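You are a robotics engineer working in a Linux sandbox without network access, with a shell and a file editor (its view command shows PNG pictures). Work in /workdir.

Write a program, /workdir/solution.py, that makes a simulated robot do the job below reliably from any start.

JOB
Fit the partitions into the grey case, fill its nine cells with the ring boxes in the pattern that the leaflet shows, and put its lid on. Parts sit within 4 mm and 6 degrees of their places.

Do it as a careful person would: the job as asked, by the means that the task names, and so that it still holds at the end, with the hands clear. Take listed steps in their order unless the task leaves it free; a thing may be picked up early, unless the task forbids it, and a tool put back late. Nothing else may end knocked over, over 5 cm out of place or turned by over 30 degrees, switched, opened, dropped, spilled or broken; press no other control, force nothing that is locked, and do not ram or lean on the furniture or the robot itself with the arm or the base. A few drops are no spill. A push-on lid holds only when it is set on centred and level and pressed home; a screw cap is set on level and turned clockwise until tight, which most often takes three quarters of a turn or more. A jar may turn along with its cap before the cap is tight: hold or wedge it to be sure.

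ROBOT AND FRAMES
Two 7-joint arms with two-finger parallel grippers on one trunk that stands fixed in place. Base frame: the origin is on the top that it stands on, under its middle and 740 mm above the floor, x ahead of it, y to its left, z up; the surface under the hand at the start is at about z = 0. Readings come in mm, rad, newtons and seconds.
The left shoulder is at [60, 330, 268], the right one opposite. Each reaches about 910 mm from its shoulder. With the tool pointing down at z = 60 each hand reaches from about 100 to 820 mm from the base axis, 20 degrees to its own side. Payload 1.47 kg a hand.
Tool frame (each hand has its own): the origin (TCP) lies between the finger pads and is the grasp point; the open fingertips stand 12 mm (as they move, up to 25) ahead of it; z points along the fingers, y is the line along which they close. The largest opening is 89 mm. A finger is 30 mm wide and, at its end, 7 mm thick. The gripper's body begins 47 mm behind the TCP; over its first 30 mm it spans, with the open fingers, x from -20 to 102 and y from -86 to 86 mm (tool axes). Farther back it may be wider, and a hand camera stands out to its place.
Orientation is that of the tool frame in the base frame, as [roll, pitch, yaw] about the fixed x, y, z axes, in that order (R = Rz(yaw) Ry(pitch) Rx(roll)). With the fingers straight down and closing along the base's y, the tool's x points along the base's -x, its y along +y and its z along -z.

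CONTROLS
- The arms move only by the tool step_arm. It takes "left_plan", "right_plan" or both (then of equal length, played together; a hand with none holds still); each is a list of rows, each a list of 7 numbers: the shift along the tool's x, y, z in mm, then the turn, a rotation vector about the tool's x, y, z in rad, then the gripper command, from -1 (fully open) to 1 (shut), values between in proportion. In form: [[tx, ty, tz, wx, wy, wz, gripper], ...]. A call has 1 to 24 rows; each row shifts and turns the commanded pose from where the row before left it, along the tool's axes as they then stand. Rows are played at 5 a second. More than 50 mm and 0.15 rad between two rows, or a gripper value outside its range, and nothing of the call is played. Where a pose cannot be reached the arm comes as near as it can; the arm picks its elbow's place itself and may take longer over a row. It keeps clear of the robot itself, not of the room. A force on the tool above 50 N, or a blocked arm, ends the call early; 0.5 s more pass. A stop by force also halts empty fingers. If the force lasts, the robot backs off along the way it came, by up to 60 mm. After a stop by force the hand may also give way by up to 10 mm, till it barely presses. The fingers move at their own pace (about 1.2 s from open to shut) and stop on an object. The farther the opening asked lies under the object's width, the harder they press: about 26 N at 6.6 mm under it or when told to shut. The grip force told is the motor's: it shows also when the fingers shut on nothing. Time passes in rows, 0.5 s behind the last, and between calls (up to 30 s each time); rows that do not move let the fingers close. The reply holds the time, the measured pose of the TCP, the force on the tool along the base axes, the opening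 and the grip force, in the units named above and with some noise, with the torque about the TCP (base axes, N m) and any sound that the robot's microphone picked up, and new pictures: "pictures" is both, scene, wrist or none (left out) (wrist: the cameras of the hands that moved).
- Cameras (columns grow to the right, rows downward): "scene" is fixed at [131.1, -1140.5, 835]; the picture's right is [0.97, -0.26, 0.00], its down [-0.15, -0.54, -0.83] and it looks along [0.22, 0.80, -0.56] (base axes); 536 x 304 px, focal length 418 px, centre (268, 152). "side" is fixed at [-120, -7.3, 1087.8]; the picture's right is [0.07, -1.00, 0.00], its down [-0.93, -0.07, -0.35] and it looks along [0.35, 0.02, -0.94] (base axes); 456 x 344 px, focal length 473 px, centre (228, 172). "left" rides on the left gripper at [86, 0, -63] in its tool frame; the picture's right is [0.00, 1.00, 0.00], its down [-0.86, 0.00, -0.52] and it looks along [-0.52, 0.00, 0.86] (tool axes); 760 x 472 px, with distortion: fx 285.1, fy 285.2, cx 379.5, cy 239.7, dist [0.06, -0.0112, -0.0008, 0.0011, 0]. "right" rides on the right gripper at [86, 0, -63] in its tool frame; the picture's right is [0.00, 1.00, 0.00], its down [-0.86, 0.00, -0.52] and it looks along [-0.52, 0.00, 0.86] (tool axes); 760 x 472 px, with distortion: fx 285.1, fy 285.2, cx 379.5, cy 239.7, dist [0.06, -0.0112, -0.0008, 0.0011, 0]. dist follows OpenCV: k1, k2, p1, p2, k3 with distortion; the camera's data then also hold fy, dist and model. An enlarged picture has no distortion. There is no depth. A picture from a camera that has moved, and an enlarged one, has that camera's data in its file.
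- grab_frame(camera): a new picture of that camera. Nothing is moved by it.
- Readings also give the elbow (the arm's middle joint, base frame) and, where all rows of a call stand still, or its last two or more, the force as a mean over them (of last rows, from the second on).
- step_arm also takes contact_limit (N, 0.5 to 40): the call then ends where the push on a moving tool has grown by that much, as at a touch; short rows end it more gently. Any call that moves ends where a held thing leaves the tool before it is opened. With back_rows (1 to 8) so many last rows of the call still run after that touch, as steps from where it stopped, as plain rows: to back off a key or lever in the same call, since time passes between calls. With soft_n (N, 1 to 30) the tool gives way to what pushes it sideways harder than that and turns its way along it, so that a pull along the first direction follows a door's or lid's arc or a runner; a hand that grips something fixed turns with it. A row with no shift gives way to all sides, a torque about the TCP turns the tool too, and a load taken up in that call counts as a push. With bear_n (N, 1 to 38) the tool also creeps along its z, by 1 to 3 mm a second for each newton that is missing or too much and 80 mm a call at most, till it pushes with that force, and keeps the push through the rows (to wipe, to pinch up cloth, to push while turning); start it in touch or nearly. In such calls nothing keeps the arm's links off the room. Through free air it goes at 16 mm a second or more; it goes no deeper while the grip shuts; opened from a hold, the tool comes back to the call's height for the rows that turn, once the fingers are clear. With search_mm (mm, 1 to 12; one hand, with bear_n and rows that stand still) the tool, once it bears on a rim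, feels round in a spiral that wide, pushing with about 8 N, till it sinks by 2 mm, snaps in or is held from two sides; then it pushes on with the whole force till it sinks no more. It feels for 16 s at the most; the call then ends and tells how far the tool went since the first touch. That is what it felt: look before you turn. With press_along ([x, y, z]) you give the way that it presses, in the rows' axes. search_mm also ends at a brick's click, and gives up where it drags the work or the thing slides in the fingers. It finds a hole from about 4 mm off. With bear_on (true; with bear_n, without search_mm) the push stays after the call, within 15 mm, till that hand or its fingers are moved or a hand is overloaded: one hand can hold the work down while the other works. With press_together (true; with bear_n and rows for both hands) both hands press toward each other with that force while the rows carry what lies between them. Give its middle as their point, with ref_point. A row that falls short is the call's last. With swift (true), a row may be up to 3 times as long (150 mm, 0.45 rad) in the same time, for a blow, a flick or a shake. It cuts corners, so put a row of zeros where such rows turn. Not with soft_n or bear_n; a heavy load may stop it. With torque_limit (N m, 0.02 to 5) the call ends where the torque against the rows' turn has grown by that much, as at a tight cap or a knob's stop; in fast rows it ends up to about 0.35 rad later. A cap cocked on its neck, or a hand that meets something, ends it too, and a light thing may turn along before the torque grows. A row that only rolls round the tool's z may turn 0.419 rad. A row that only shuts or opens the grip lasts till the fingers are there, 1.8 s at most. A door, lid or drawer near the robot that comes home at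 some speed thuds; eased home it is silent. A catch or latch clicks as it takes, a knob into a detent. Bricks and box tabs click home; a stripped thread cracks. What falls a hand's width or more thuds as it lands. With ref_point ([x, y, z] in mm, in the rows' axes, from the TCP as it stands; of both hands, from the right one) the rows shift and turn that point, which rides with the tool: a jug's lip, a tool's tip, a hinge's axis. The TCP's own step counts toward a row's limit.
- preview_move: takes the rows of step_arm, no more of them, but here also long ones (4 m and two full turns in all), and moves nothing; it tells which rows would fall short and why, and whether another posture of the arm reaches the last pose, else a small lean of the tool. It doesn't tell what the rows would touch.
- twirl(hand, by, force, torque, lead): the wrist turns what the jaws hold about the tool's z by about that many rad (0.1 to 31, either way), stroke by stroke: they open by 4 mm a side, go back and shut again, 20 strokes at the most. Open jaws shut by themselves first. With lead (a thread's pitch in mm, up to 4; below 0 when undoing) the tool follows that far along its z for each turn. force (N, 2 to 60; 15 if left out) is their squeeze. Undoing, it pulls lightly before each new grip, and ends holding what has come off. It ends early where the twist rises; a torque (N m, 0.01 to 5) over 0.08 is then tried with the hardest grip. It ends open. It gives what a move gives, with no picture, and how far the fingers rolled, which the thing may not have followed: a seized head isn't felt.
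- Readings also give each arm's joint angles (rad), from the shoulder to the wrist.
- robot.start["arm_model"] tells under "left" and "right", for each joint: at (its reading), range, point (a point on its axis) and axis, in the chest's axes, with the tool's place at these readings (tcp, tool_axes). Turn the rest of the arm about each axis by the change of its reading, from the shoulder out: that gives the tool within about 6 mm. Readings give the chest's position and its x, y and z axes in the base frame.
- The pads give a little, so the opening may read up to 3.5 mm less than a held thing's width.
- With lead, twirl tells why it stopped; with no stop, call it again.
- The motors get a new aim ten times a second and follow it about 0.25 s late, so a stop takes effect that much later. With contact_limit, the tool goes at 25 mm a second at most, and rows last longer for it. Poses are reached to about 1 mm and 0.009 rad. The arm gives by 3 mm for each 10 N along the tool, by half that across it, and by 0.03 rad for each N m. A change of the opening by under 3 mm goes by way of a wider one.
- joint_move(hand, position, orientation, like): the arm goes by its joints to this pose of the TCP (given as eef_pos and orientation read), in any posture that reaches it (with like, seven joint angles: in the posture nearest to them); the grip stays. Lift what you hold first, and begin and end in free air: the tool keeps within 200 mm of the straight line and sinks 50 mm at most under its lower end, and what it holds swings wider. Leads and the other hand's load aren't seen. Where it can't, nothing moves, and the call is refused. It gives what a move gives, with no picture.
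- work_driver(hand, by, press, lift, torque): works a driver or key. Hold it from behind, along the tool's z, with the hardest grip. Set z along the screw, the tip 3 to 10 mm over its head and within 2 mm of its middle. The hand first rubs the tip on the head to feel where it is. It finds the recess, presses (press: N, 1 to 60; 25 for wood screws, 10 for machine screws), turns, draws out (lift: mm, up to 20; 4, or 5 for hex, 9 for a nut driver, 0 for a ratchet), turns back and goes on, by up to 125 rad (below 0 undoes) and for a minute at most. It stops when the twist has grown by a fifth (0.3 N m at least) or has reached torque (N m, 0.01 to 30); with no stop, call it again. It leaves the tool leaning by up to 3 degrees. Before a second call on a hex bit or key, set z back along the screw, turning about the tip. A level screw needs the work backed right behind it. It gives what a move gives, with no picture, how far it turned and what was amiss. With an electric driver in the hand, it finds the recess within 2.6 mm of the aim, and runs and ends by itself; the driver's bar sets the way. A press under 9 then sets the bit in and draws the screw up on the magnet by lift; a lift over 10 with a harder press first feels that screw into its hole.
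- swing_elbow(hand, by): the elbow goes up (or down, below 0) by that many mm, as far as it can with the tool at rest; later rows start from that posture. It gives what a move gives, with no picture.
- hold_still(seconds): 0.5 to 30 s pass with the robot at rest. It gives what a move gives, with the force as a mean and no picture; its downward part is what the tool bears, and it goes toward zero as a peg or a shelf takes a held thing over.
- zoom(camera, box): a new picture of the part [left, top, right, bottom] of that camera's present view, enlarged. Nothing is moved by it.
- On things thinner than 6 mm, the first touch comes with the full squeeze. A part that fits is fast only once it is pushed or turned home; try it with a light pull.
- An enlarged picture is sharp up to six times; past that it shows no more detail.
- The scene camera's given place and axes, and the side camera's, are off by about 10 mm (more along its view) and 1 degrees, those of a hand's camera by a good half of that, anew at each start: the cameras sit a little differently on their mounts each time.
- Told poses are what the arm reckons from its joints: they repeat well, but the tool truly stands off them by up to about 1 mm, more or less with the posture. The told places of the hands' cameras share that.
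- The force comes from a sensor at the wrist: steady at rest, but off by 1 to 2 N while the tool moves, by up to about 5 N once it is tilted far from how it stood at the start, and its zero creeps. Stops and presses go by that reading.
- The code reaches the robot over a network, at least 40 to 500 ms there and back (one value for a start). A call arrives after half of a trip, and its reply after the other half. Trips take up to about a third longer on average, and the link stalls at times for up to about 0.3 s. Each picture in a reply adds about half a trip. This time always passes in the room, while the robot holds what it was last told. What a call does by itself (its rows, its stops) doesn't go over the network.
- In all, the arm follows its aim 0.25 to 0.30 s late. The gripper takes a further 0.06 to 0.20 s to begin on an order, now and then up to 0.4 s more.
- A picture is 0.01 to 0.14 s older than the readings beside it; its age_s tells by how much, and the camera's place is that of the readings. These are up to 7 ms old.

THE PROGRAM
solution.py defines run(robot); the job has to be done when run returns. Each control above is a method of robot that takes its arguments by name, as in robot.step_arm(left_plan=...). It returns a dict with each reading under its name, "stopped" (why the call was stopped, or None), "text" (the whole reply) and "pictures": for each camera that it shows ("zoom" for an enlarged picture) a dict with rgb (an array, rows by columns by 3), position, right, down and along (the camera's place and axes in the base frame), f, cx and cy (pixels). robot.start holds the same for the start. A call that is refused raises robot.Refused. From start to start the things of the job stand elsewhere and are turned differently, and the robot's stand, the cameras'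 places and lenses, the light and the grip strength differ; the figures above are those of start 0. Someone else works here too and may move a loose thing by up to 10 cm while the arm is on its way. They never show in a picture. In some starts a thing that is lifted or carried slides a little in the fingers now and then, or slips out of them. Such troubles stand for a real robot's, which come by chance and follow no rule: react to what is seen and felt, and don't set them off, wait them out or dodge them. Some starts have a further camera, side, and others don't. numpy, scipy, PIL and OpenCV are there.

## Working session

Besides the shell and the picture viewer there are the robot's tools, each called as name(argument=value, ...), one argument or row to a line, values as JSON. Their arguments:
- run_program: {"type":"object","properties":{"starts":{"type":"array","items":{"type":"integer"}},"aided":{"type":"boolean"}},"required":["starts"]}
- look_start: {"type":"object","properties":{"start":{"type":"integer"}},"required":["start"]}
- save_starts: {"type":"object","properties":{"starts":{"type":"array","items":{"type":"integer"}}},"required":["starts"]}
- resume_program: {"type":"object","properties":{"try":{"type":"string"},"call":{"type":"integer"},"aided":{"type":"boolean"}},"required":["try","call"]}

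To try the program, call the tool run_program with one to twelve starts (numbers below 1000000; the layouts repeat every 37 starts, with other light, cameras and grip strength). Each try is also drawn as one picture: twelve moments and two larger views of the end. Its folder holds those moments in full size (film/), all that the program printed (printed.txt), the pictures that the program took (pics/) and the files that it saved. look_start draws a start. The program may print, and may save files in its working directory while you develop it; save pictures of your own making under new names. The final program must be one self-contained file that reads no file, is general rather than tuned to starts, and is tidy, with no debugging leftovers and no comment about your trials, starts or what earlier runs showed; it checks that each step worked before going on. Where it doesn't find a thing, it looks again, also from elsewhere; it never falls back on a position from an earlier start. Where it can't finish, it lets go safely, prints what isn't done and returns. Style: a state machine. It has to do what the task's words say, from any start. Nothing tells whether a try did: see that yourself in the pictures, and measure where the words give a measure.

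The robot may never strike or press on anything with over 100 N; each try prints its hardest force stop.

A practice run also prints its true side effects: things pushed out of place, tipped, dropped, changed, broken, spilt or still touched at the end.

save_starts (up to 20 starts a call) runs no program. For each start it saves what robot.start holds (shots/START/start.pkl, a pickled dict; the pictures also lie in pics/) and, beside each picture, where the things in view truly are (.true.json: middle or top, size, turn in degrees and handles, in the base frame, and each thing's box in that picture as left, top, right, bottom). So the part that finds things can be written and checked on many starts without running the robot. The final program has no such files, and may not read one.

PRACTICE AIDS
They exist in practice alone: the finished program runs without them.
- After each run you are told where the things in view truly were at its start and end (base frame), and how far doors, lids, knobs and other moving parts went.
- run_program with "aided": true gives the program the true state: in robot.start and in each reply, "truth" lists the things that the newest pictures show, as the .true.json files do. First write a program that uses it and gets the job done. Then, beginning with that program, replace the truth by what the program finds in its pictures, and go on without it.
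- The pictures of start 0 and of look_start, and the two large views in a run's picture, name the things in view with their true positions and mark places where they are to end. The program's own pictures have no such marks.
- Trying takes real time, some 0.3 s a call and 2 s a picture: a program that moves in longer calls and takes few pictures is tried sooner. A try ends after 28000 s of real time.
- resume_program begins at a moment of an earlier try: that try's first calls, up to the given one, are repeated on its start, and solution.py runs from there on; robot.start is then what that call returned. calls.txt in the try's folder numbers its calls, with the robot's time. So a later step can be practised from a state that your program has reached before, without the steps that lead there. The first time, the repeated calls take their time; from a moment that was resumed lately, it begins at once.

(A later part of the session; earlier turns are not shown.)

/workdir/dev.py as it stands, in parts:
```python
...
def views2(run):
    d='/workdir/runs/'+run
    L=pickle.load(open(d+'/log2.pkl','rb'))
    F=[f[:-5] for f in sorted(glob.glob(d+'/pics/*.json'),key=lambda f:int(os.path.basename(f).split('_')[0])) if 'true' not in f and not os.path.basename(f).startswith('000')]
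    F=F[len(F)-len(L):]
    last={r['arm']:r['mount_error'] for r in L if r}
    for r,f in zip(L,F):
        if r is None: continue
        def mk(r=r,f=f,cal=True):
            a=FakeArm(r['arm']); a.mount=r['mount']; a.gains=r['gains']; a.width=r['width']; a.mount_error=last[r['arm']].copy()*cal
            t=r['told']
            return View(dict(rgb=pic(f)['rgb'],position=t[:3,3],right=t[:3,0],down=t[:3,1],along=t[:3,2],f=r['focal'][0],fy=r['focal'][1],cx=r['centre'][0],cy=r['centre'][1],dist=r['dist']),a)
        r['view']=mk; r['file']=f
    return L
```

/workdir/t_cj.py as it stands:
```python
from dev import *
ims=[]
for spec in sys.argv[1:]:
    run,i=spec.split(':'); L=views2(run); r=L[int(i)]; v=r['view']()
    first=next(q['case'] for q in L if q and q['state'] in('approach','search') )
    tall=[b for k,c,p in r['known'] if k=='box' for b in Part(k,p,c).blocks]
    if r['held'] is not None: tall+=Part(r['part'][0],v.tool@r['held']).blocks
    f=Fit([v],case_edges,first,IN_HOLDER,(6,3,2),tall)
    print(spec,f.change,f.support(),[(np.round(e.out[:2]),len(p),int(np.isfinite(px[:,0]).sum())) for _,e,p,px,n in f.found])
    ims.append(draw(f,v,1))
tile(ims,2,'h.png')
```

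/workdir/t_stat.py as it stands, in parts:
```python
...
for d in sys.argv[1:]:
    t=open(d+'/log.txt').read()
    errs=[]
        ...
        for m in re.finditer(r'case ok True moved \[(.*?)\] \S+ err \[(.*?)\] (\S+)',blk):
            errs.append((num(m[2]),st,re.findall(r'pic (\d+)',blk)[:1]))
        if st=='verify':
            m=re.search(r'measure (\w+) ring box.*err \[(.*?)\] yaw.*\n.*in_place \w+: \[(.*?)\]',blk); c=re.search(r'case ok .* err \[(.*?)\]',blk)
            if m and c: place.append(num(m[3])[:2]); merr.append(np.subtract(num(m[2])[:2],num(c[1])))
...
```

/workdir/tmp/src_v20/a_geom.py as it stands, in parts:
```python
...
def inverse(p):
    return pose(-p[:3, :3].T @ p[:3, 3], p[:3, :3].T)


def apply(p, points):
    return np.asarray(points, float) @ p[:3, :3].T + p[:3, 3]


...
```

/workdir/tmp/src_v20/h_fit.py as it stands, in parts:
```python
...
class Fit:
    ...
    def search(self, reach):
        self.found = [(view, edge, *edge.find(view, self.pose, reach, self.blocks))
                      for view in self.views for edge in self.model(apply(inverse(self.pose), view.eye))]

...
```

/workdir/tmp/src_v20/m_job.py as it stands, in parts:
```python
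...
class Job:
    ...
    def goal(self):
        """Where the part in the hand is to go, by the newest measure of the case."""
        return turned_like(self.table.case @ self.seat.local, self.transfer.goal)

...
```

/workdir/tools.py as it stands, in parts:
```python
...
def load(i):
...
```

```bash
cd /workdir && cat src/d_arm.py && cat > t_acc.py <<'EOF'
from dev import *
import re
num=lambda s:np.array([float(x) for x in s.split()])
rows=[]
for d in sys.argv[1:]:
    t=open(d+'/log.txt').read(); L=pickle.load(open(d+'/log2.pkl','rb'))
    B=t.split('\n[')[1:]
    st=[b.split('\n')[0].split('] ')[-1] for b in B]
    for i in range(len(B)-3):
        if st[i:i+4]!=['line_up','set_box','release','verify']: continue
        try:
            p=int(re.findall(r'pic (\d+)',B[i])[-1]); q=int(re.findall(r'pic (\d+)',B[i+3])[0])
            held,herr=map(num,re.findall(r'held: \[(.*?)\].*?err \[(.*?)\]',B[i])[-1])
            cerr=num(re.findall(r'case ok .* err \[(.*?)\]',B[i])[-1]); cerr2=num(re.findall(r'case ok .* err \[(.*?)\]',B[i+3])[-1])
            stop=num(re.findall(r'pos \[(.*?)\]',B[i+1])[-1])
            box,berr=map(num,re.findall(r'measure .*?: \[(.*?)\].*?err \[(.*?)\]',B[i+3])[0])
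            off=num(re.findall(r'in_place \w+: \[(.*?)\]',B[i+3])[0])
        except IndexError: continue
        tool=L[p]['tool']; case=L[q]['case']
        loc=apply(inverse(case),box); cell=np.array([round(loc[0]/56)*56,round(loc[1]/68)*68,23]); goal=apply(case,cell)
        at_stop=stop+(held-tool[:3,3])
        true_off=(box-berr)[:2]-(goal[:2]-cerr)
        vt=L[q]['tool']
        rows.append(dict(run=d,pic=p,arm=L[p]['arm'],tx=tool[:3,0],tz=tool[:3,2],cell=cell[:2],follow=(at_stop-goal)[:2],rel=(box-at_stop)[:2],true=true_off,herr=herr[:2]-cerr,verr=berr[:2]-cerr2,
            slide=(box-berr)[:2]-(at_stop-herr)[:2],up=(vt[:3,3]-stop)[:2],hover=(held-goal)[:2],w=L[p]['width']))
pickle.dump(rows,open('tmp/acc.pkl','wb'))
def rep(name,R):
    if not R: return
    print(name,len(R),' '.join(f"{k} {np.mean([r[k] for r in R],0)}±{np.std([r[k] for r in R],0)}" for k in('follow','herr','slide','true','verr','up')))
rep('all',rows)
for arm in('left','right'):
    for s in(1,-1):
        rep(f'{arm} tx_y {s}',[r for r in rows if r['arm']==arm and r['tx'][1]*s>.5])
    rep(f'{arm} tx_x',[r for r in rows if r['arm']==arm and abs(r['tx'][1])<.5])
T=np.linalg.norm([r['true'] for r in rows],axis=1); print(np.percentile(T,[50,90,97,99,100]))
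EOF
python t_acc.py runs/040* runs/038* runs/037*
```

```text
# ---------------------------------------------------------------- moving

class Trouble(Exception):
    """A step did not work; the state that tried it may look again and retry."""


class NoWay(Trouble):
    """An arm can't get to where it was sent; it still stands in free air."""


class Arm:
    """One arm with its gripper: keeps the newest readings and plays moves."""

    def __init__(self, robot, name, readings):
        self.robot, self.name, self.readings = robot, name, readings
        self.chain = Chain(robot.start["arm_model"][name], robot.start["chest position"])
        self.opening = MAX_OPENING
        self.load = np.zeros((0, 4))
        self.mount = inverse(self.pose) @ camera_pose(robot.start["pictures"][name])
        self.mount_error = np.zeros(6)
        self.calibrated = False
        self.gains = None
        self.case = None  # where this arm's camera found the case
        self.parking = None
        self.aim = self.pose

    def reading(self, key):
        return np.array(self.readings[f"{self.name}_{key}"], float)

    @property
    def pose(self):
        return pose(self.reading("eef_pos"), Rotation.from_euler("xyz", self.reading("orientation")).as_matrix())

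    @property
    def joints(self):
        return self.reading("joint angles")

    @property
    def width(self):
        return float(self.reading("grip_width"))

    def choose_parking(self, walls):
        """High over its own side, with the shoulder's bulge turned to the back; it leans away from a near wall."""
        side = self.chain.sign[0]
        for lean in (-0.1, 0.12, 0.22):
            self.parking = np.array([1.45 * side, lean, -1.45 * side, 1.25, 0.0, 1.9, -1.6 * side]) * self.chain.sign
            if block_gap(arm_balls(self.chain, self.parking)[0], walls)[0] > 50:
                break

    def note(self, reply):
        self.readings.update(reply)
        return reply

    def plan(self, rows):
        command = float(np.clip(1 - 2 * self.opening / MAX_OPENING, -1, 1))
        return {f"{self.name}_plan": [[float(value) for value in row] + [command] for row in rows]}

    def play(self, rows, **options):
        return self.note(self.robot.step_arm(**self.plan(rows), **options))

    def may_reach(self, target):
        """Whether the robot's guard against meeting itself allows the pose in some posture."""
        step = inverse(self.pose) @ target
        reply = self.robot.preview_move(**self.plan([np.r_[step[:3, 3], rotvec(step[:3, :3])]]))
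        return "no clear posture" not in reply["text"]

    def rows_through(self, targets, step):
        rows = []
        for start, end in zip([self.aim, *targets], targets):
            turn, shift = rotvec(start[:3, :3].T @ end[:3, :3]), end[:3, 3] - start[:3, 3]
            count = math.ceil(max(1, np.linalg.norm(shift) / step, np.linalg.norm(turn) / min(0.1, step / 150)))
            rows += [np.r_[(start[:3, :3] @ rot(turn * i / count)).T @ shift / count, turn / count] for i in range(count)]
        return rows

    def glide(self, *targets, step=20.0, **options):
        """Goes straight from pose to pose; tells whether it got to the last one."""
        rows = self.rows_through(targets, step)
        for first in range(0, len(rows), 24):
            if self.play(rows[first:first + 24], **options)["stopped"]:
                self.aim = self.pose
                return False
        distance, angle = apart(self.pose, targets[-1])
        arrived = distance < 3 and angle < 0.03
        self.aim = targets[-1] if arrived else self.pose
        return arrived

    def grip(self, opening):
        self.opening = opening
        self.play([np.zeros(6)])

    def joint_move(self, joints):
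        target = self.chain.tool(joints)
        reply = self.note(self.robot.joint_move(
            hand=self.name, position=target[:3, 3].tolist(), like=np.asarray(joints).tolist(),
            orientation=Rotation.from_matrix(target[:3, :3]).as_euler("xyz").tolist()))
        self.aim = self.pose if reply["stopped"] else target
        return not reply["stopped"]

    def legs(self, start, goal):
        """Splits a joint move until the tool keeps near the straight line between the ends of each part."""
        path = self.chain.forward(start + np.linspace(0, 1, 9)[:, None] * (goal - start))[3]
        stray = np.linalg.norm(path - (path[0] + np.linspace(0, 1, 9)[:, None] * (path[-1] - path[0])), axis=1)
        if stray.max() < 120 and path[:, 2].min() > min(path[0, 2], path[-1, 2]) - 30:
            return [goal] if np.abs(goal - start).max() > 0.004 else []
        return self.legs(start, (start + goal) / 2) + self.legs((start + goal) / 2, goal)

all 223 follow [0.03 0.05]±[0.43 0.4 ] herr [0.13 0.22]±[0.62 0.98] slide [ 0.09 -0.21]±[0.91 0.89] true [-0.01 -0.37]±[1.06 1.29] verr [0.25 0.12]±[0.47 0.72] up [-0.04 -0.12]±[0.81 0.78]
left tx_y 1 15 follow [ 0.03 -0.21]±[0.32 0.23] herr [0.15 0.01]±[0.51 0.62] slide [0.08 0.18]±[0.81 0.73] true [-0.04 -0.03]±[0.74 0.88] verr [ 0.35 -0.18]±[0.37 1.04] up [ 0.31 -0.02]±[0.62 0.61]
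left tx_y -1 103 follow [0.07 0.08]±[0.38 0.38] herr [0.2  0.65]±[0.53 0.75] slide [ 0.1  -0.29]±[0.8  0.86] true [-0.03 -0.86]±[0.94 1.19] verr [0.23 0.26]±[0.44 0.59] up [-0.15  0.02]±[0.75 0.83]
left tx_x 10 follow [-0.05  0.12]±[0.9  0.42] herr [-0.28 -0.05]±[1.16 0.47] slide [ 0.19 -0.2 ]±[1.44 0.84] true [ 0.42 -0.03]±[2.04 1.39] verr [ 0.79 -0.03]±[0.84 0.42] up [0.34 0.06]±[0.89 0.51]
right tx_y 1 43 follow [ 0.02 -0.08]±[0.35 0.39] herr [ 0.17 -0.48]±[0.61 0.85] slide [ 0.2  -0.03]±[0.75 0.93] true [0.04 0.38]±[0.89 1.05] verr [0.15 0.06]±[0.43 0.79] up [ 0.2  -0.39]±[0.78 0.73]
right tx_y -1 41 follow [0.03 0.19]±[0.37 0.41] herr [0.13 0.05]±[0.48 1.3 ] slide [-0.13 -0.22]±[0.9 0.9] true [-0.24 -0.08]±[0.96 1.44] verr [ 0.29 -0.05]±[0.4  0.84] up [-0.15 -0.19]±[0.83 0.68]
right tx_x 11 follow [-0.24  0.01]±[0.68 0.42] herr [-0.34 -0.02]±[0.87 0.75] slide [ 0.29 -0.59]±[1.55 0.95] true [ 0.38 -0.56]±[1.69 0.59] verr [0.15 0.22]±[0.46 0.36] up [-0.3  -0.41]±[1.11 0.83]
[1.4  2.39 3.1  3.58 5.36]
```

```bash
cd /workdir && python t_stat.py runs/040* runs/038* runs/037* | cut -c1-150; python t_cj.py 040_start19:43 040_start19:48 040_start19:70 040_start19:73 | cut -c1-260
```

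```text
runs/040_start19 line_up ['39'] [0.2, 1.3] median [ 0.  -0.8]
runs/040_start19 line_up ['43'] [2.0, 0.4] median [ 0.  -0.8]
runs/040_start19 verify ['44'] [1.8, 0.6] median [ 0.  -0.8]
runs/040_start19 verify ['48'] [1.3, 3.7] median [ 0.  -0.8]
runs/040_start19 verify ['70'] [0.6, 1.3] median [ 0.  -0.8]
runs/040_start19 verify ['73'] [2.3, 1.3] median [ 0.  -0.8]
runs/038_start5 line_up ['13'] [-0.4, 1.4] median [-0.8  -0.65]
runs/037_start2 verify ['13'] [-1.3, -0.8] median [ 0.7 -0.9]
runs/037_start2 line_up ['53'] [-1.3, -1.6] median [ 0.7 -0.9]
runs/037_start2 line_up ['53'] [-1.3, -1.1] median [ 0.7 -0.9]
runs/037_start2 verify ['77'] [0.9, 1.6] median [ 0.7 -0.9]
runs/037_start2 line_up ['84'] [-1.3, -1.2] median [ 0.7 -0.9]
runs/037_start6 verify ['99'] [-0.2, 0.4] median [ 0.9 -1.3]
runs/037_start7 verify ['101'] [-0.2, 2.5] median [ 0.3 -0.9]
case jumps [0.55 1.38 1.87 2.15 4.68] 653
verify off [1.24 2.04 2.79 4.07 8.08] 225 [1.2  0.98]
verify rel. error [0.67 1.29 1.82 2.65 3.54]
040_start19:43 [ 2.51  0.14 -2.09 -0.   -0.   -0.01] (23, 24) [(array([0., 1.]), 0, 0), (array([-1.,  0.]), 16, 16), (array([ 0., -1.]), 7, 7), (array([1., 0.]), 1, 0)]
040_start19:48 [ 2.05  0.99  0.14 -0.01  0.   -0.01] (57, 67) [(array([0., 1.]), 25, 17), (array([-1.,  0.]), 30, 30), (array([ 0., -1.]), 10, 8), (array([1., 0.]), 2, 2)]
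040_start19:70 [ 1.68  0.55  1.05  0.   -0.   -0.01] (29, 33) [(array([0., 1.]), 2, 1), (array([-1.,  0.]), 2, 0), (array([ 0., -1.]), 0, 0), (array([1., 0.]), 29, 28)]
040_start19:73 [ 3.54  1.81  0.14  0.    0.   -0.01] (24, 24) [(array([0., 1.]), 0, 0), (array([-1.,  0.]), 1, 1), (array([ 0., -1.]), 4, 4), (array([1., 0.]), 19, 19)]
```

View /workdir/tmp/h.png

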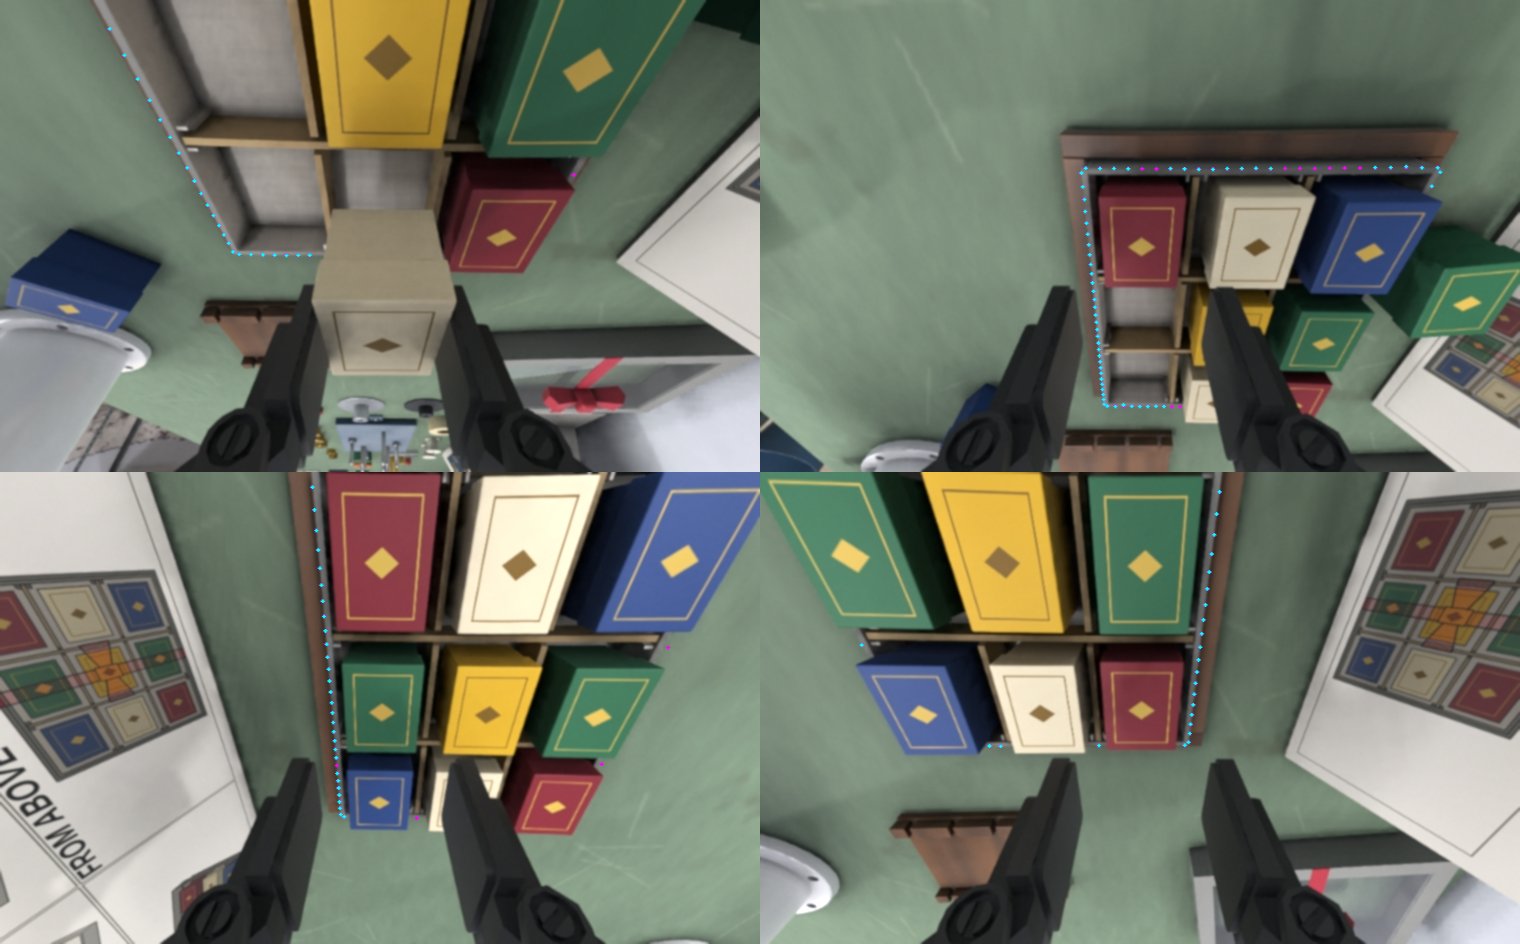

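```bash
cd /workdir && cat > t_acc2.py <<'EOF'
from dev import *
import re
num=lambda s:np.array([float(x) for x in s.split()])
def study(gain,clip,keep):
    out={'held':[],'verify':[],'inspect':[]}
    for d in sys.argv[1:]:
        t=open(d+'/log.txt').read(); L=pickle.load(open(d+'/log2.pkl','rb'))
        est={}; 
        for b in t.split('\n[')[1:]:
            st=b.split('\n')[0].split('] ')[-1]
            if st not in('line_up','verify','inspect'): continue
            for part in b.split('    pic ')[1:]:
                r=L[int(part.split()[0])]
                m=re.search(r'case ok (\w+) .* err \[(.*?)\]',part)
                tc=[x for x in r['truth'] if x['name']=='trade case']
                if not m or not tc: continue
                tc=np.array(tc[0]['centre'][:2]); meas=num(m[2])+tc
                old=est.get(r['arm'],meas)
                if m[1]=='True':
                    step=meas-old; n=np.linalg.norm(step); step=step*min(1,clip/max(n,1e-9))
                    now=old+gain*step; est[r['arm']]=old+keep*step
                else: now=old
                ce=now-tc
                if st=='line_up' and r['part'][0]=='box':
                    h=re.search(r'held: \[.*?err \[(.*?)\]',part)
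                    if h: out['held'].append(num(h[1])[:2]-ce)
                elif st!='line_up':
                    for h in re.findall(r'measure \w+ ring box: \[.*?err \[(.*?)\]',part): out[st].append(num(h)[:2]-ce)
    print(f'gain {gain} clip {clip} keep {keep}',*[f"{k} sd {np.sqrt(np.mean(np.square(v),0))} p {np.percentile(np.linalg.norm(v,axis=1),[90,99,100])}" for k,v in out.items()],sep=' | ')
for g,c,k in((1,9,1),(.7,9,.3),(.5,9,.3),(.5,9,.5),(.3,9,.3),(.2,9,.2),(.7,1.5,.3),(.5,1.5,.3),(.5,1.5,.5),(1,1,.3),(1,.7,.3)): study(g,c,k)
EOF
python t_acc2.py runs/040* runs/038* runs/037*
```

```text
gain 1 clip 9 keep 1 | held sd [0.62 1.05] p [1.76 3.07 4.68] | verify sd [0.53 0.73] p [1.29 2.65 3.54] | inspect sd [0.48 0.5 ] p [1.04 1.43 1.5 ]
gain 0.7 clip 9 keep 0.3 | held sd [0.63 0.96] p [1.65 2.59 3.05] | verify sd [0.54 0.67] p [1.29 2.31 2.46] | inspect sd [0.48 0.53] p [1.05 1.56 1.79]
gain 0.5 clip 9 keep 0.3 | held sd [0.64 0.94] p [1.68 2.59 3.02] | verify sd [0.55 0.65] p [1.24 2.17 2.37] | inspect sd [0.49 0.54] p [1.09 1.56 1.79]
gain 0.5 clip 9 keep 0.5 | held sd [0.64 0.96] p [1.71 2.66 3.15] | verify sd [0.54 0.66] p [1.27 2.15 2.63] | inspect sd [0.5  0.54] p [1.1  1.45 1.69]
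gain 0.3 clip 9 keep 0.3 | held sd [0.66 0.93] p [1.69 2.52 3.  ] | verify sd [0.56 0.65] p [1.26 2.06 2.47] | inspect sd [0.52 0.57] p [1.13 1.56 1.79]
gain 0.2 clip 9 keep 0.2 | held sd [0.67 0.92] p [1.74 2.53 2.96] | verify sd [0.58 0.65] p [1.32 2.14 2.42] | inspect sd [0.54 0.59] p [1.17 1.51 1.72]
gain 0.7 clip 1.5 keep 0.3 | held sd [0.63 0.95] p [1.67 2.61 3.05] | verify sd [0.54 0.63] p [1.24 1.9  2.46] | inspect sd [0.48 0.51] p [1.06 1.39 1.58]
gain 0.5 clip 1.5 keep 0.3 | held sd [0.64 0.94] p [1.68 2.58 3.02] | verify sd [0.55 0.62] p [1.22 1.97 2.23] | inspect sd [0.49 0.53] p [1.07 1.4  1.64]
gain 0.5 clip 1.5 keep 0.5 | held sd [0.64 0.95] p [1.68 2.54 3.04] | verify sd [0.54 0.63] p [1.24 2.08 2.2 ] | inspect sd [0.49 0.53] p [1.08 1.42 1.65]
gain 1 clip 1 keep 0.3 | held sd [0.63 0.98] p [1.71 2.82 3.1 ] | verify sd [0.53 0.65] p [1.22 1.95 2.43] | inspect sd [0.48 0.5 ] p [1.04 1.46 1.5 ]
gain 1 clip 0.7 keep 0.3 | held sd [0.64 0.97] p [1.68 2.72 3.11] | verify sd [0.54 0.64] p [1.28 1.89 2.41] | inspect sd [0.48 0.52] p [1.07 1.43 1.5 ]
```

```bash
cd /workdir && cat src/a_geom.py src/f_plan.py src/l_survey.py
```

```text
"""Packs the ring box case: partitions, nine ring boxes, lid."""
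import contextlib
import copy
import functools
import itertools
import math

import cv2
import numpy as np
from scipy.optimize import least_squares
from scipy.spatial.transform import Rotation

# Lengths are in mm, angles in rad, places in the base frame unless a name says otherwise.

UP = np.array([0.0, 0.0, 1.0])


# ---------------------------------------------------------------- poses

def rot(vector):
    return cv2.Rodrigues(np.asarray(vector, float).reshape(3, 1))[0]


def rotvec(matrix):
    skew = np.array([matrix[2, 1] - matrix[1, 2], matrix[0, 2] - matrix[2, 0], matrix[1, 0] - matrix[0, 1]]) / 2
    sine, cosine = math.sqrt(skew @ skew), (np.trace(matrix) - 1) / 2
    if cosine < 0:
        return Rotation.from_matrix(matrix).as_rotvec()
    return skew * (math.atan2(sine, cosine) / sine if sine > 1e-9 else 1.0)


def pose(position=(0, 0, 0), matrix=None):
    result = np.eye(4)
    result[:3, 3] = position
    if matrix is not None:
        result[:3, :3] = matrix
    return result


def flat_pose(x, y, z, yaw):
    return pose((x, y, z), rot((0, 0, yaw)))


def nudge(six):
    """The pose made of a shift and a rotation vector."""
    return pose(six[:3], rot(six[3:6]))


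def inverse(p):
    return pose(-p[:3, :3].T @ p[:3, 3], p[:3, :3].T)


def apply(p, points):
    return np.asarray(points, float) @ p[:3, :3].T + p[:3, 3]


def shifted(p, shift):
    return pose(p[:3, 3] + shift, p[:3, :3])


def raised(p, height):
    return shifted(p, UP * height)


def withdrawn(tool_pose, distance):
    """The tool moved along the plane of its pads, as steeply upward as that allows."""
    way = UP - tool_pose[:3, 1] * tool_pose[2, 1]
    return shifted(tool_pose, distance * way / np.linalg.norm(way))


def yaw_of(p):
    return math.atan2(p[1, 0], p[0, 0])


def tilt_of(p):
    return math.acos(min(1.0, max(-1.0, p[2, 2])))


def wrap(angle, period=2 * math.pi):
    return (angle + period / 2) % period - period / 2


def apart(a, b):
    """Distance and angle between two poses."""
    return np.linalg.norm(a[:3, 3] - b[:3, 3]), np.linalg.norm(rotvec(a[:3, :3].T @ b[:3, :3]))


def turned_like(place, other):
    """Every part looks the same after half a turn: of its two poses, the one that is nearer to the other pose."""
    return place if place[:3, 0] @ other[:3, 0] >= 0 else place @ flat_pose(0, 0, 0, math.pi)


def levelled(p, z=None):
    return flat_pose(p[0, 3], p[1, 3], p[2, 3] if z is None else z, yaw_of(p))


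def camera_pose(picture):
    left, _, right = np.linalg.svd(np.array([picture["right"], picture["down"], picture["along"]], float).T)
    return pose(picture["position"], left @ right)


def tool_down(yaw, lean=0.0):
    """Fingers down; the camera sits on the side opposite to yaw, and lean swings the fingers away from it."""
    return rot((0, 0, yaw)) @ rot((0, -lean, 0)) @ np.diag([-1.0, 1.0, -1.0])


def line_points(a, b, spacing):
    a, b = np.asarray(a, float), np.asarray(b, float)
    count = max(2, int(round(np.linalg.norm(b - a) / spacing)) + 1)
    return a + np.linspace(0, 1, count)[:, None] * (b - a)


def rectangle(half_x, half_y, z):
    return np.array([[half_x, half_y, z], [-half_x, half_y, z], [-half_x, -half_y, z], [half_x, -half_y, z]], float)



# ---------------------------------------------------------------- planning a transfer

HOVER, OVER_GOAL = 75.0, 52.0
ALL_ROUND = np.radians(np.arange(0, 360, 45))
MEETING = 330.0, 0.0, 170.0  # where one hand offers a part to the other
TIPPED = 0.48  # a box that is let go on an edge at this tilt settles on the side below


def space_for(arm, other, table, opening=None, without=None, other_joints=None):
    other_joints = other.joints if other_joints is None else other_joints
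    balls = np.vstack([part[0] for part in all_balls(other.chain, other_joints, hull_balls(other.width))])
    return Space(arm.chain, arm.width if opening is None else opening, arm.load,
                 table.walls(), table.stands(), table.things(without), balls)


def shaft(space, low, height, near=None):
    """A posture at that height over a pose from which the tool can go straight down to it, as (cost, joints)."""
    best = math.inf, None
    for cost, joints in space.best_postures(low, near):
        way = [joints if cost < best[0] else None]
        for fraction in (0.33, 0.67, 1.0):
            if way[-1] is not None:
                way.append(space.chain.follow(way[-1], raised(low, height * fraction)))
        if way[-1] is not None:
            crowding = space.crowding(np.array(way))
            best = min(best, (cost + crowding.max() - crowding[0], way[-1]), key=lambda option: option[0])
    return best


def finger_gap(tool_pose, openings, blocks):
    """Least gap between the tool and the blocks on its way straight down to a pose."""
    balls = np.vstack([tool_balls(opening) for opening in openings])
    return block_gap(np.array([moved_balls(raised(tool_pose, height), balls) for height in (0, 10, 20, 35, 60)]), blocks).min()


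def stand_cost(table, tool_pose, opening):
    gap = finger_gap(tool_pose, (opening,), table.stands())
    return max(0.0, 30 - gap) / 10 if gap > 6 else math.inf


class Transfer:
    """One arm takes one part, with one grasp, to one pose."""

    def __init__(self, cost, arm, part, grasp, goal, over_part, over_goal):
        self.cost, self.arm, self.part, self.grasp, self.goal = cost, arm, part, grasp, goal
        self.over_part, self.over_goal = over_part, over_goal
        self.origin = part.pose
        self.onward = None  # the other arm's transfer, if that takes the part over
        self.aside = False  # whether the goal is only a free spot on the table

    @property
    def attempt(self):
        return self.arm, self.origin @ self.grasp.local, self.grasp.opening


def failures(shunned, arm, pick, opening):
    """How often that arm has failed with much the same pick."""
    return sum(who is arm and wide == opening and np.allclose(apart(where, pick), 0, atol=(6, 0.15))
               for who, where, wide in shunned)


def best_transfer(hands, table, part, grasps, goals, shunned, limit=math.inf):
    """The best way to bring the part to one of the poses, or None; picks that keep going wrong cost more.

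    Each of the hands is (cost, arm, the other arm, its joints during the pick); after the pick the other arm is parked."""
    best, around = None, table.things(without=part)
    for grasp in sorted(grasps, key=lambda grasp: grasp.cost):
        if grasp.cost + 1.5 > limit:
            break
        pick = part.pose @ grasp.local
        gap = finger_gap(pick, (grasp.opening, grasp.width), around)
        base = grasp.cost + max(0.0, 4 - gap) / 3 + stand_cost(table, pick, grasp.opening)
        if gap < 0.8 or abs(pick[2, 1]) > 0.7 or base + 1.5 > limit:
            continue
        drops = [(goal, goal @ grasp.local) for goal in goals if finger_gap(goal @ grasp.local, (grasp.width,), around) > 0.5]
        for swap, arm, other, other_joints in hands:
            extra = swap + 2 * max(0, failures(shunned, arm, pick, grasp.opening) - 1)
            if not drops or base + extra + 1.5 > limit:
                continue
            start_cost, start = shaft(space_for(arm, other, table, grasp.opening, part, other_joints), pick, HOVER)
            space = space_for(arm, other, table, grasp.opening, part, other.parking)
            for goal, drop in drops:
                cost = base + extra + start_cost + stand_cost(table, drop, grasp.release)
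                if cost + 0.7 < limit:
                    end_cost, end = shaft(space, drop, OVER_GOAL, start)
                    if cost + end_cost < limit:
                        limit = cost + end_cost
                        best = Transfer(limit, arm, part, grasp, goal, start, end)
    return best


def single_hands(arms):
    """Either arm alone; the first is preferred."""
    return [(swap, arm, other, other.parking)
            for swap, (arm, other) in zip((0.0, 0.8), itertools.permutations(arms)) if arm.calibrated]


def direct_transfer(arms, table, part, goal, shunned, limit):
    return best_transfer(single_hands(arms), table, part, grasps_for(part), both_ways(goal), shunned, limit)


def aside_transfer(arms, table, part, spots, shunned):
    """Takes a box to one of the free spots; a toppled one is turned by one side toward upright."""
    angle, best = TIPPED * (tilt_of(part.pose) > 0.15) + math.pi / 2 * (tilt_of(part.pose) > 0.75 * math.pi), None
    for spot, axis in itertools.product(spots, np.eye(3)[:2]):
        grasps = [grasp for grasp in side_grasps(part) if abs(grasp.local[:3, 1] @ axis) > 0.9]
        tipped = [rot(UP * yaw) @ rot(axis * angle * side) for yaw in ALL_ROUND for side in (1, -1)]
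        goals = [pose(spot + UP * (np.abs(turn[2]) @ part.half), turn) for turn in tipped]
        best = best_transfer(single_hands(arms), table, part, grasps, goals, shunned, best.cost if best else math.inf) or best
    if best:
        best.aside = True
    return best


def handed_transfer(arms, table, part, goal, shunned):
    """For a partition that lies flat: one hand pinches it and holds it upright in the air, the other takes it from there."""
    pinches, cleared, best = edge_pinches(part), copy.copy(table), None
    cleared.parts = [other for other in table.parts if other is not part]
    for grasp in pinches:
        grasp.cost += 4 * sum(apart(where, part.pose @ grasp.local)[0] < 8 for _, where, _ in shunned)
    for (giver, taker), yaw in itertools.product(itertools.permutations(arms), (0, -0.7, 0.7)):
        limit, across = best.cost if best else math.inf, taker.chain.shoulder - giver.chain.shoulder
        meeting = max(both_ways(flat_pose(*MEETING, yaw)), key=lambda place: (place @ pinches[0].local)[:3, 2] @ across)
        first = best_transfer([(0, giver, taker, taker.parking)], table, part, pinches, [meeting], [], limit - 2)
        if first and taker.calibrated:
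            offered = Part(part.kind, raised(first.goal, OVER_GOAL))
            first.onward = best_transfer([(first.cost, taker, giver, first.over_goal)], cleared, offered,
                                         grasps_for(offered), both_ways(goal), [], limit)
            if first.onward:
                best, first.cost, first.onward.part = first, first.onward.cost, part
    return best


def both_ways(goal):
    return [goal, goal @ flat_pose(0, 0, 0, math.pi)]


def viewpoint(arm, other, table, point, height, yaws, aside=0.0):
    """A posture from which the camera has the point in the part of its picture that the fingers leave free.

    Gives (cost, joints); the tool leans only if the arm would be cramped otherwise."""
    space = space_for(arm, other, table, other_joints=other.parking)
    best = math.inf, None
    for lean, yaw in itertools.product((0.0, 0.3, -0.25, 0.55), yaws):
        turn = tool_down(yaw, lean)
        sight = turn @ (-0.35, 0, 1)
        eye = point + sight * (height + 63 - point[2]) / sight[2] + turn[:, 1] * aside
        target = pose(eye - turn @ arm.mount[:3, 3], turn)
        if (best[0] > 7 * abs(lean) + 1 and not hidden(eye, point[None], table.leaflet_blocks())[0]
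                and block_gap(moved_balls(target, tool_balls(arm.width)), table.things() + table.stands()) > 30):
            for cost, joints in space.best_postures(target, arm.joints, 1):
                best = min(best, (cost + 7 * abs(lean), joints), key=lambda option: option[0])
    return best


# ---------------------------------------------------------------- looking over the table

def resting(view, place, half, level):
    """The pose of a part whose top was measured, put right by knowing that it stands level at that height."""
    if abs(place[2, 3] - level) > 4 + np.linalg.norm(place[:3, 3] - view.eye) / 50 or tilt_of(place) > 0.07:
        return place
    return levelled(pose(place_on_level(view, place @ pose(UP * half[2]), level + half[2]), place[:3, :3]), level)


def partition_level(view, table, place):
    """How high a partition's middle is: it stands in the case, in the wooden rack or on the table."""
    if table.in_case(place[:3, 3]):
        return CASE_FLOOR + HALF["long"][2]
    beside = apply(levelled(place, RACK_BED), [[(x, y, 0) for x in range(-60, 61, 10)] for y in (-14, -7, 7, 14)])
    colours, clear = view.sample(beside)
    return HALF["long"][2] + RACK_BED * bool((share(colours, "wood") * clear).mean(1).max() > 0.4)


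def parts_in(view, table, centre, half, kinds):
    """The parts of those kinds that stand within a square on the table."""
    centre, found = centre * (1, 1, 0), []
    if "box" in kinds:
        found += find_boxes(view, Sheet(centre, half, 1.5), HALF["box"][2])
    if "lid" in kinds:
        found += find_lid(view, Sheet(centre, half + 100, 4.0), HALF["lid"][2])
    for part in found:
        part.pose = resting(view, part.pose, part.half, part.half[2] + CASE_FLOOR * table.in_case(part.pose[:3, 3]))
    if "long" in kinds or "short" in kinds:
        for part in find_partitions(view, Sheet(centre, half + 100, 1.5), RACK_BED + HALF["long"][2]):
            level = partition_level(view, table, part.pose)
            part.pose = levelled(pose(place_on_level(view, raised(part.pose, part.half[2]), level + part.half[2]),
                                      part.pose[:3, :3]), level)
            found += [] if table.in_case(part.pose[:3, 3]) else [part]
    for part in found:
        part.seen_from = np.linalg.norm(part.pose[:3, 3] - view.eye)
    return [part for part in found if not hidden(view.eye, raised(part.pose, part.half[2])[None, :3, 3], table.leaflet_blocks())[0]]


class Survey:
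    """Keeps track of where on the table a missing part could still be."""

    def __init__(self, table):
        self.table = table
        self.sheet = Sheet((400, table.case[1, 3] + 60, 20), (400, 540), 10.0)
        self.unseen = np.ones(self.sheet.points.shape[:2])
        self.promise = np.ones_like(self.unseen)
        self.coarseness = np.full_like(self.unseen, 1000.0)
        self.colours = np.zeros(self.sheet.points.shape, np.float32)
        self.disturbed = False

    def near(self, point, radius):
        return np.linalg.norm((self.sheet.points - point)[..., :2], axis=2) < radius

    def note(self, view):
        points = self.sheet.points
        colours, clear = view.sample(points)
        clear &= ~hidden(view.eye, points.reshape(-1, 3), self.table.leaflet_blocks()).reshape(clear.shape)
        coarseness = np.linalg.norm(points - view.eye, axis=2) / np.maximum(view.steepness(points), 0.1)
        better = clear & (coarseness < self.coarseness)
        self.coarseness[better], self.colours[better] = coarseness[better], colours[better]
        self.unseen[clear & (coarseness < 700)] = 0

    def suspect(self, point):
        """Something was lost or moved near this point."""
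        near, self.disturbed = self.near(point, 130), True
        self.unseen[near], self.promise[near], self.coarseness[near] = 6, 1, 1000
        self.unseen[self.near(point, 60)] = 30

    def gaps(self, things=()):
        """How far each cell is from the things, the walls and the stands."""
        cells = np.concatenate([self.sheet.points * (1, 1, 0), np.zeros(self.unseen.shape + (1,))], 2)[:, :, None]
        return block_gap(cells, [*things, *self.table.walls(), *self.table.stands()])

    def free_spots(self, point):
        """Places on the table with room round them, the ones near the point first."""
        bare = cv2.medianBlur((bare_table(self.colours) * (self.coarseness < 700)).astype(np.uint8), 5)
        room = np.minimum(cv2.distanceTransform(bare, cv2.DIST_L2, 3) * self.sheet.step, self.gaps(self.table.things()[1:]))
        score = (np.minimum(room, 100) + 100 - 0.1 * np.linalg.norm(self.sheet.points - point, axis=2)) * (room > 55)
        return [self.sheet.points[cell] * (1, 1, 0) for cell in self.sheet.peaks(score, 0, 120)[:6]]

    def next_spot(self, seat):
        """The most promising spot: one with the part's colour that no known thing explains, or one not seen yet."""
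        materials = {"box": (seat.colour,), "lid": ("red",)}.get(seat.kind, ("card", "wood"))
        hint = 25 * share(self.colours, *materials) + 1 - bare_table(self.colours)
        worth = self.unseen + hint * (self.coarseness < 1000) * (self.gaps(self.table.things()[1:]) > 25)
        worth *= self.promise * (self.gaps() > 15)
        spot = self.sheet.points[np.unravel_index(cv2.GaussianBlur(worth, (0, 0), 5).argmax(), worth.shape)]
        self.promise[self.near(spot, 110)] *= 0.03
        return spot
```

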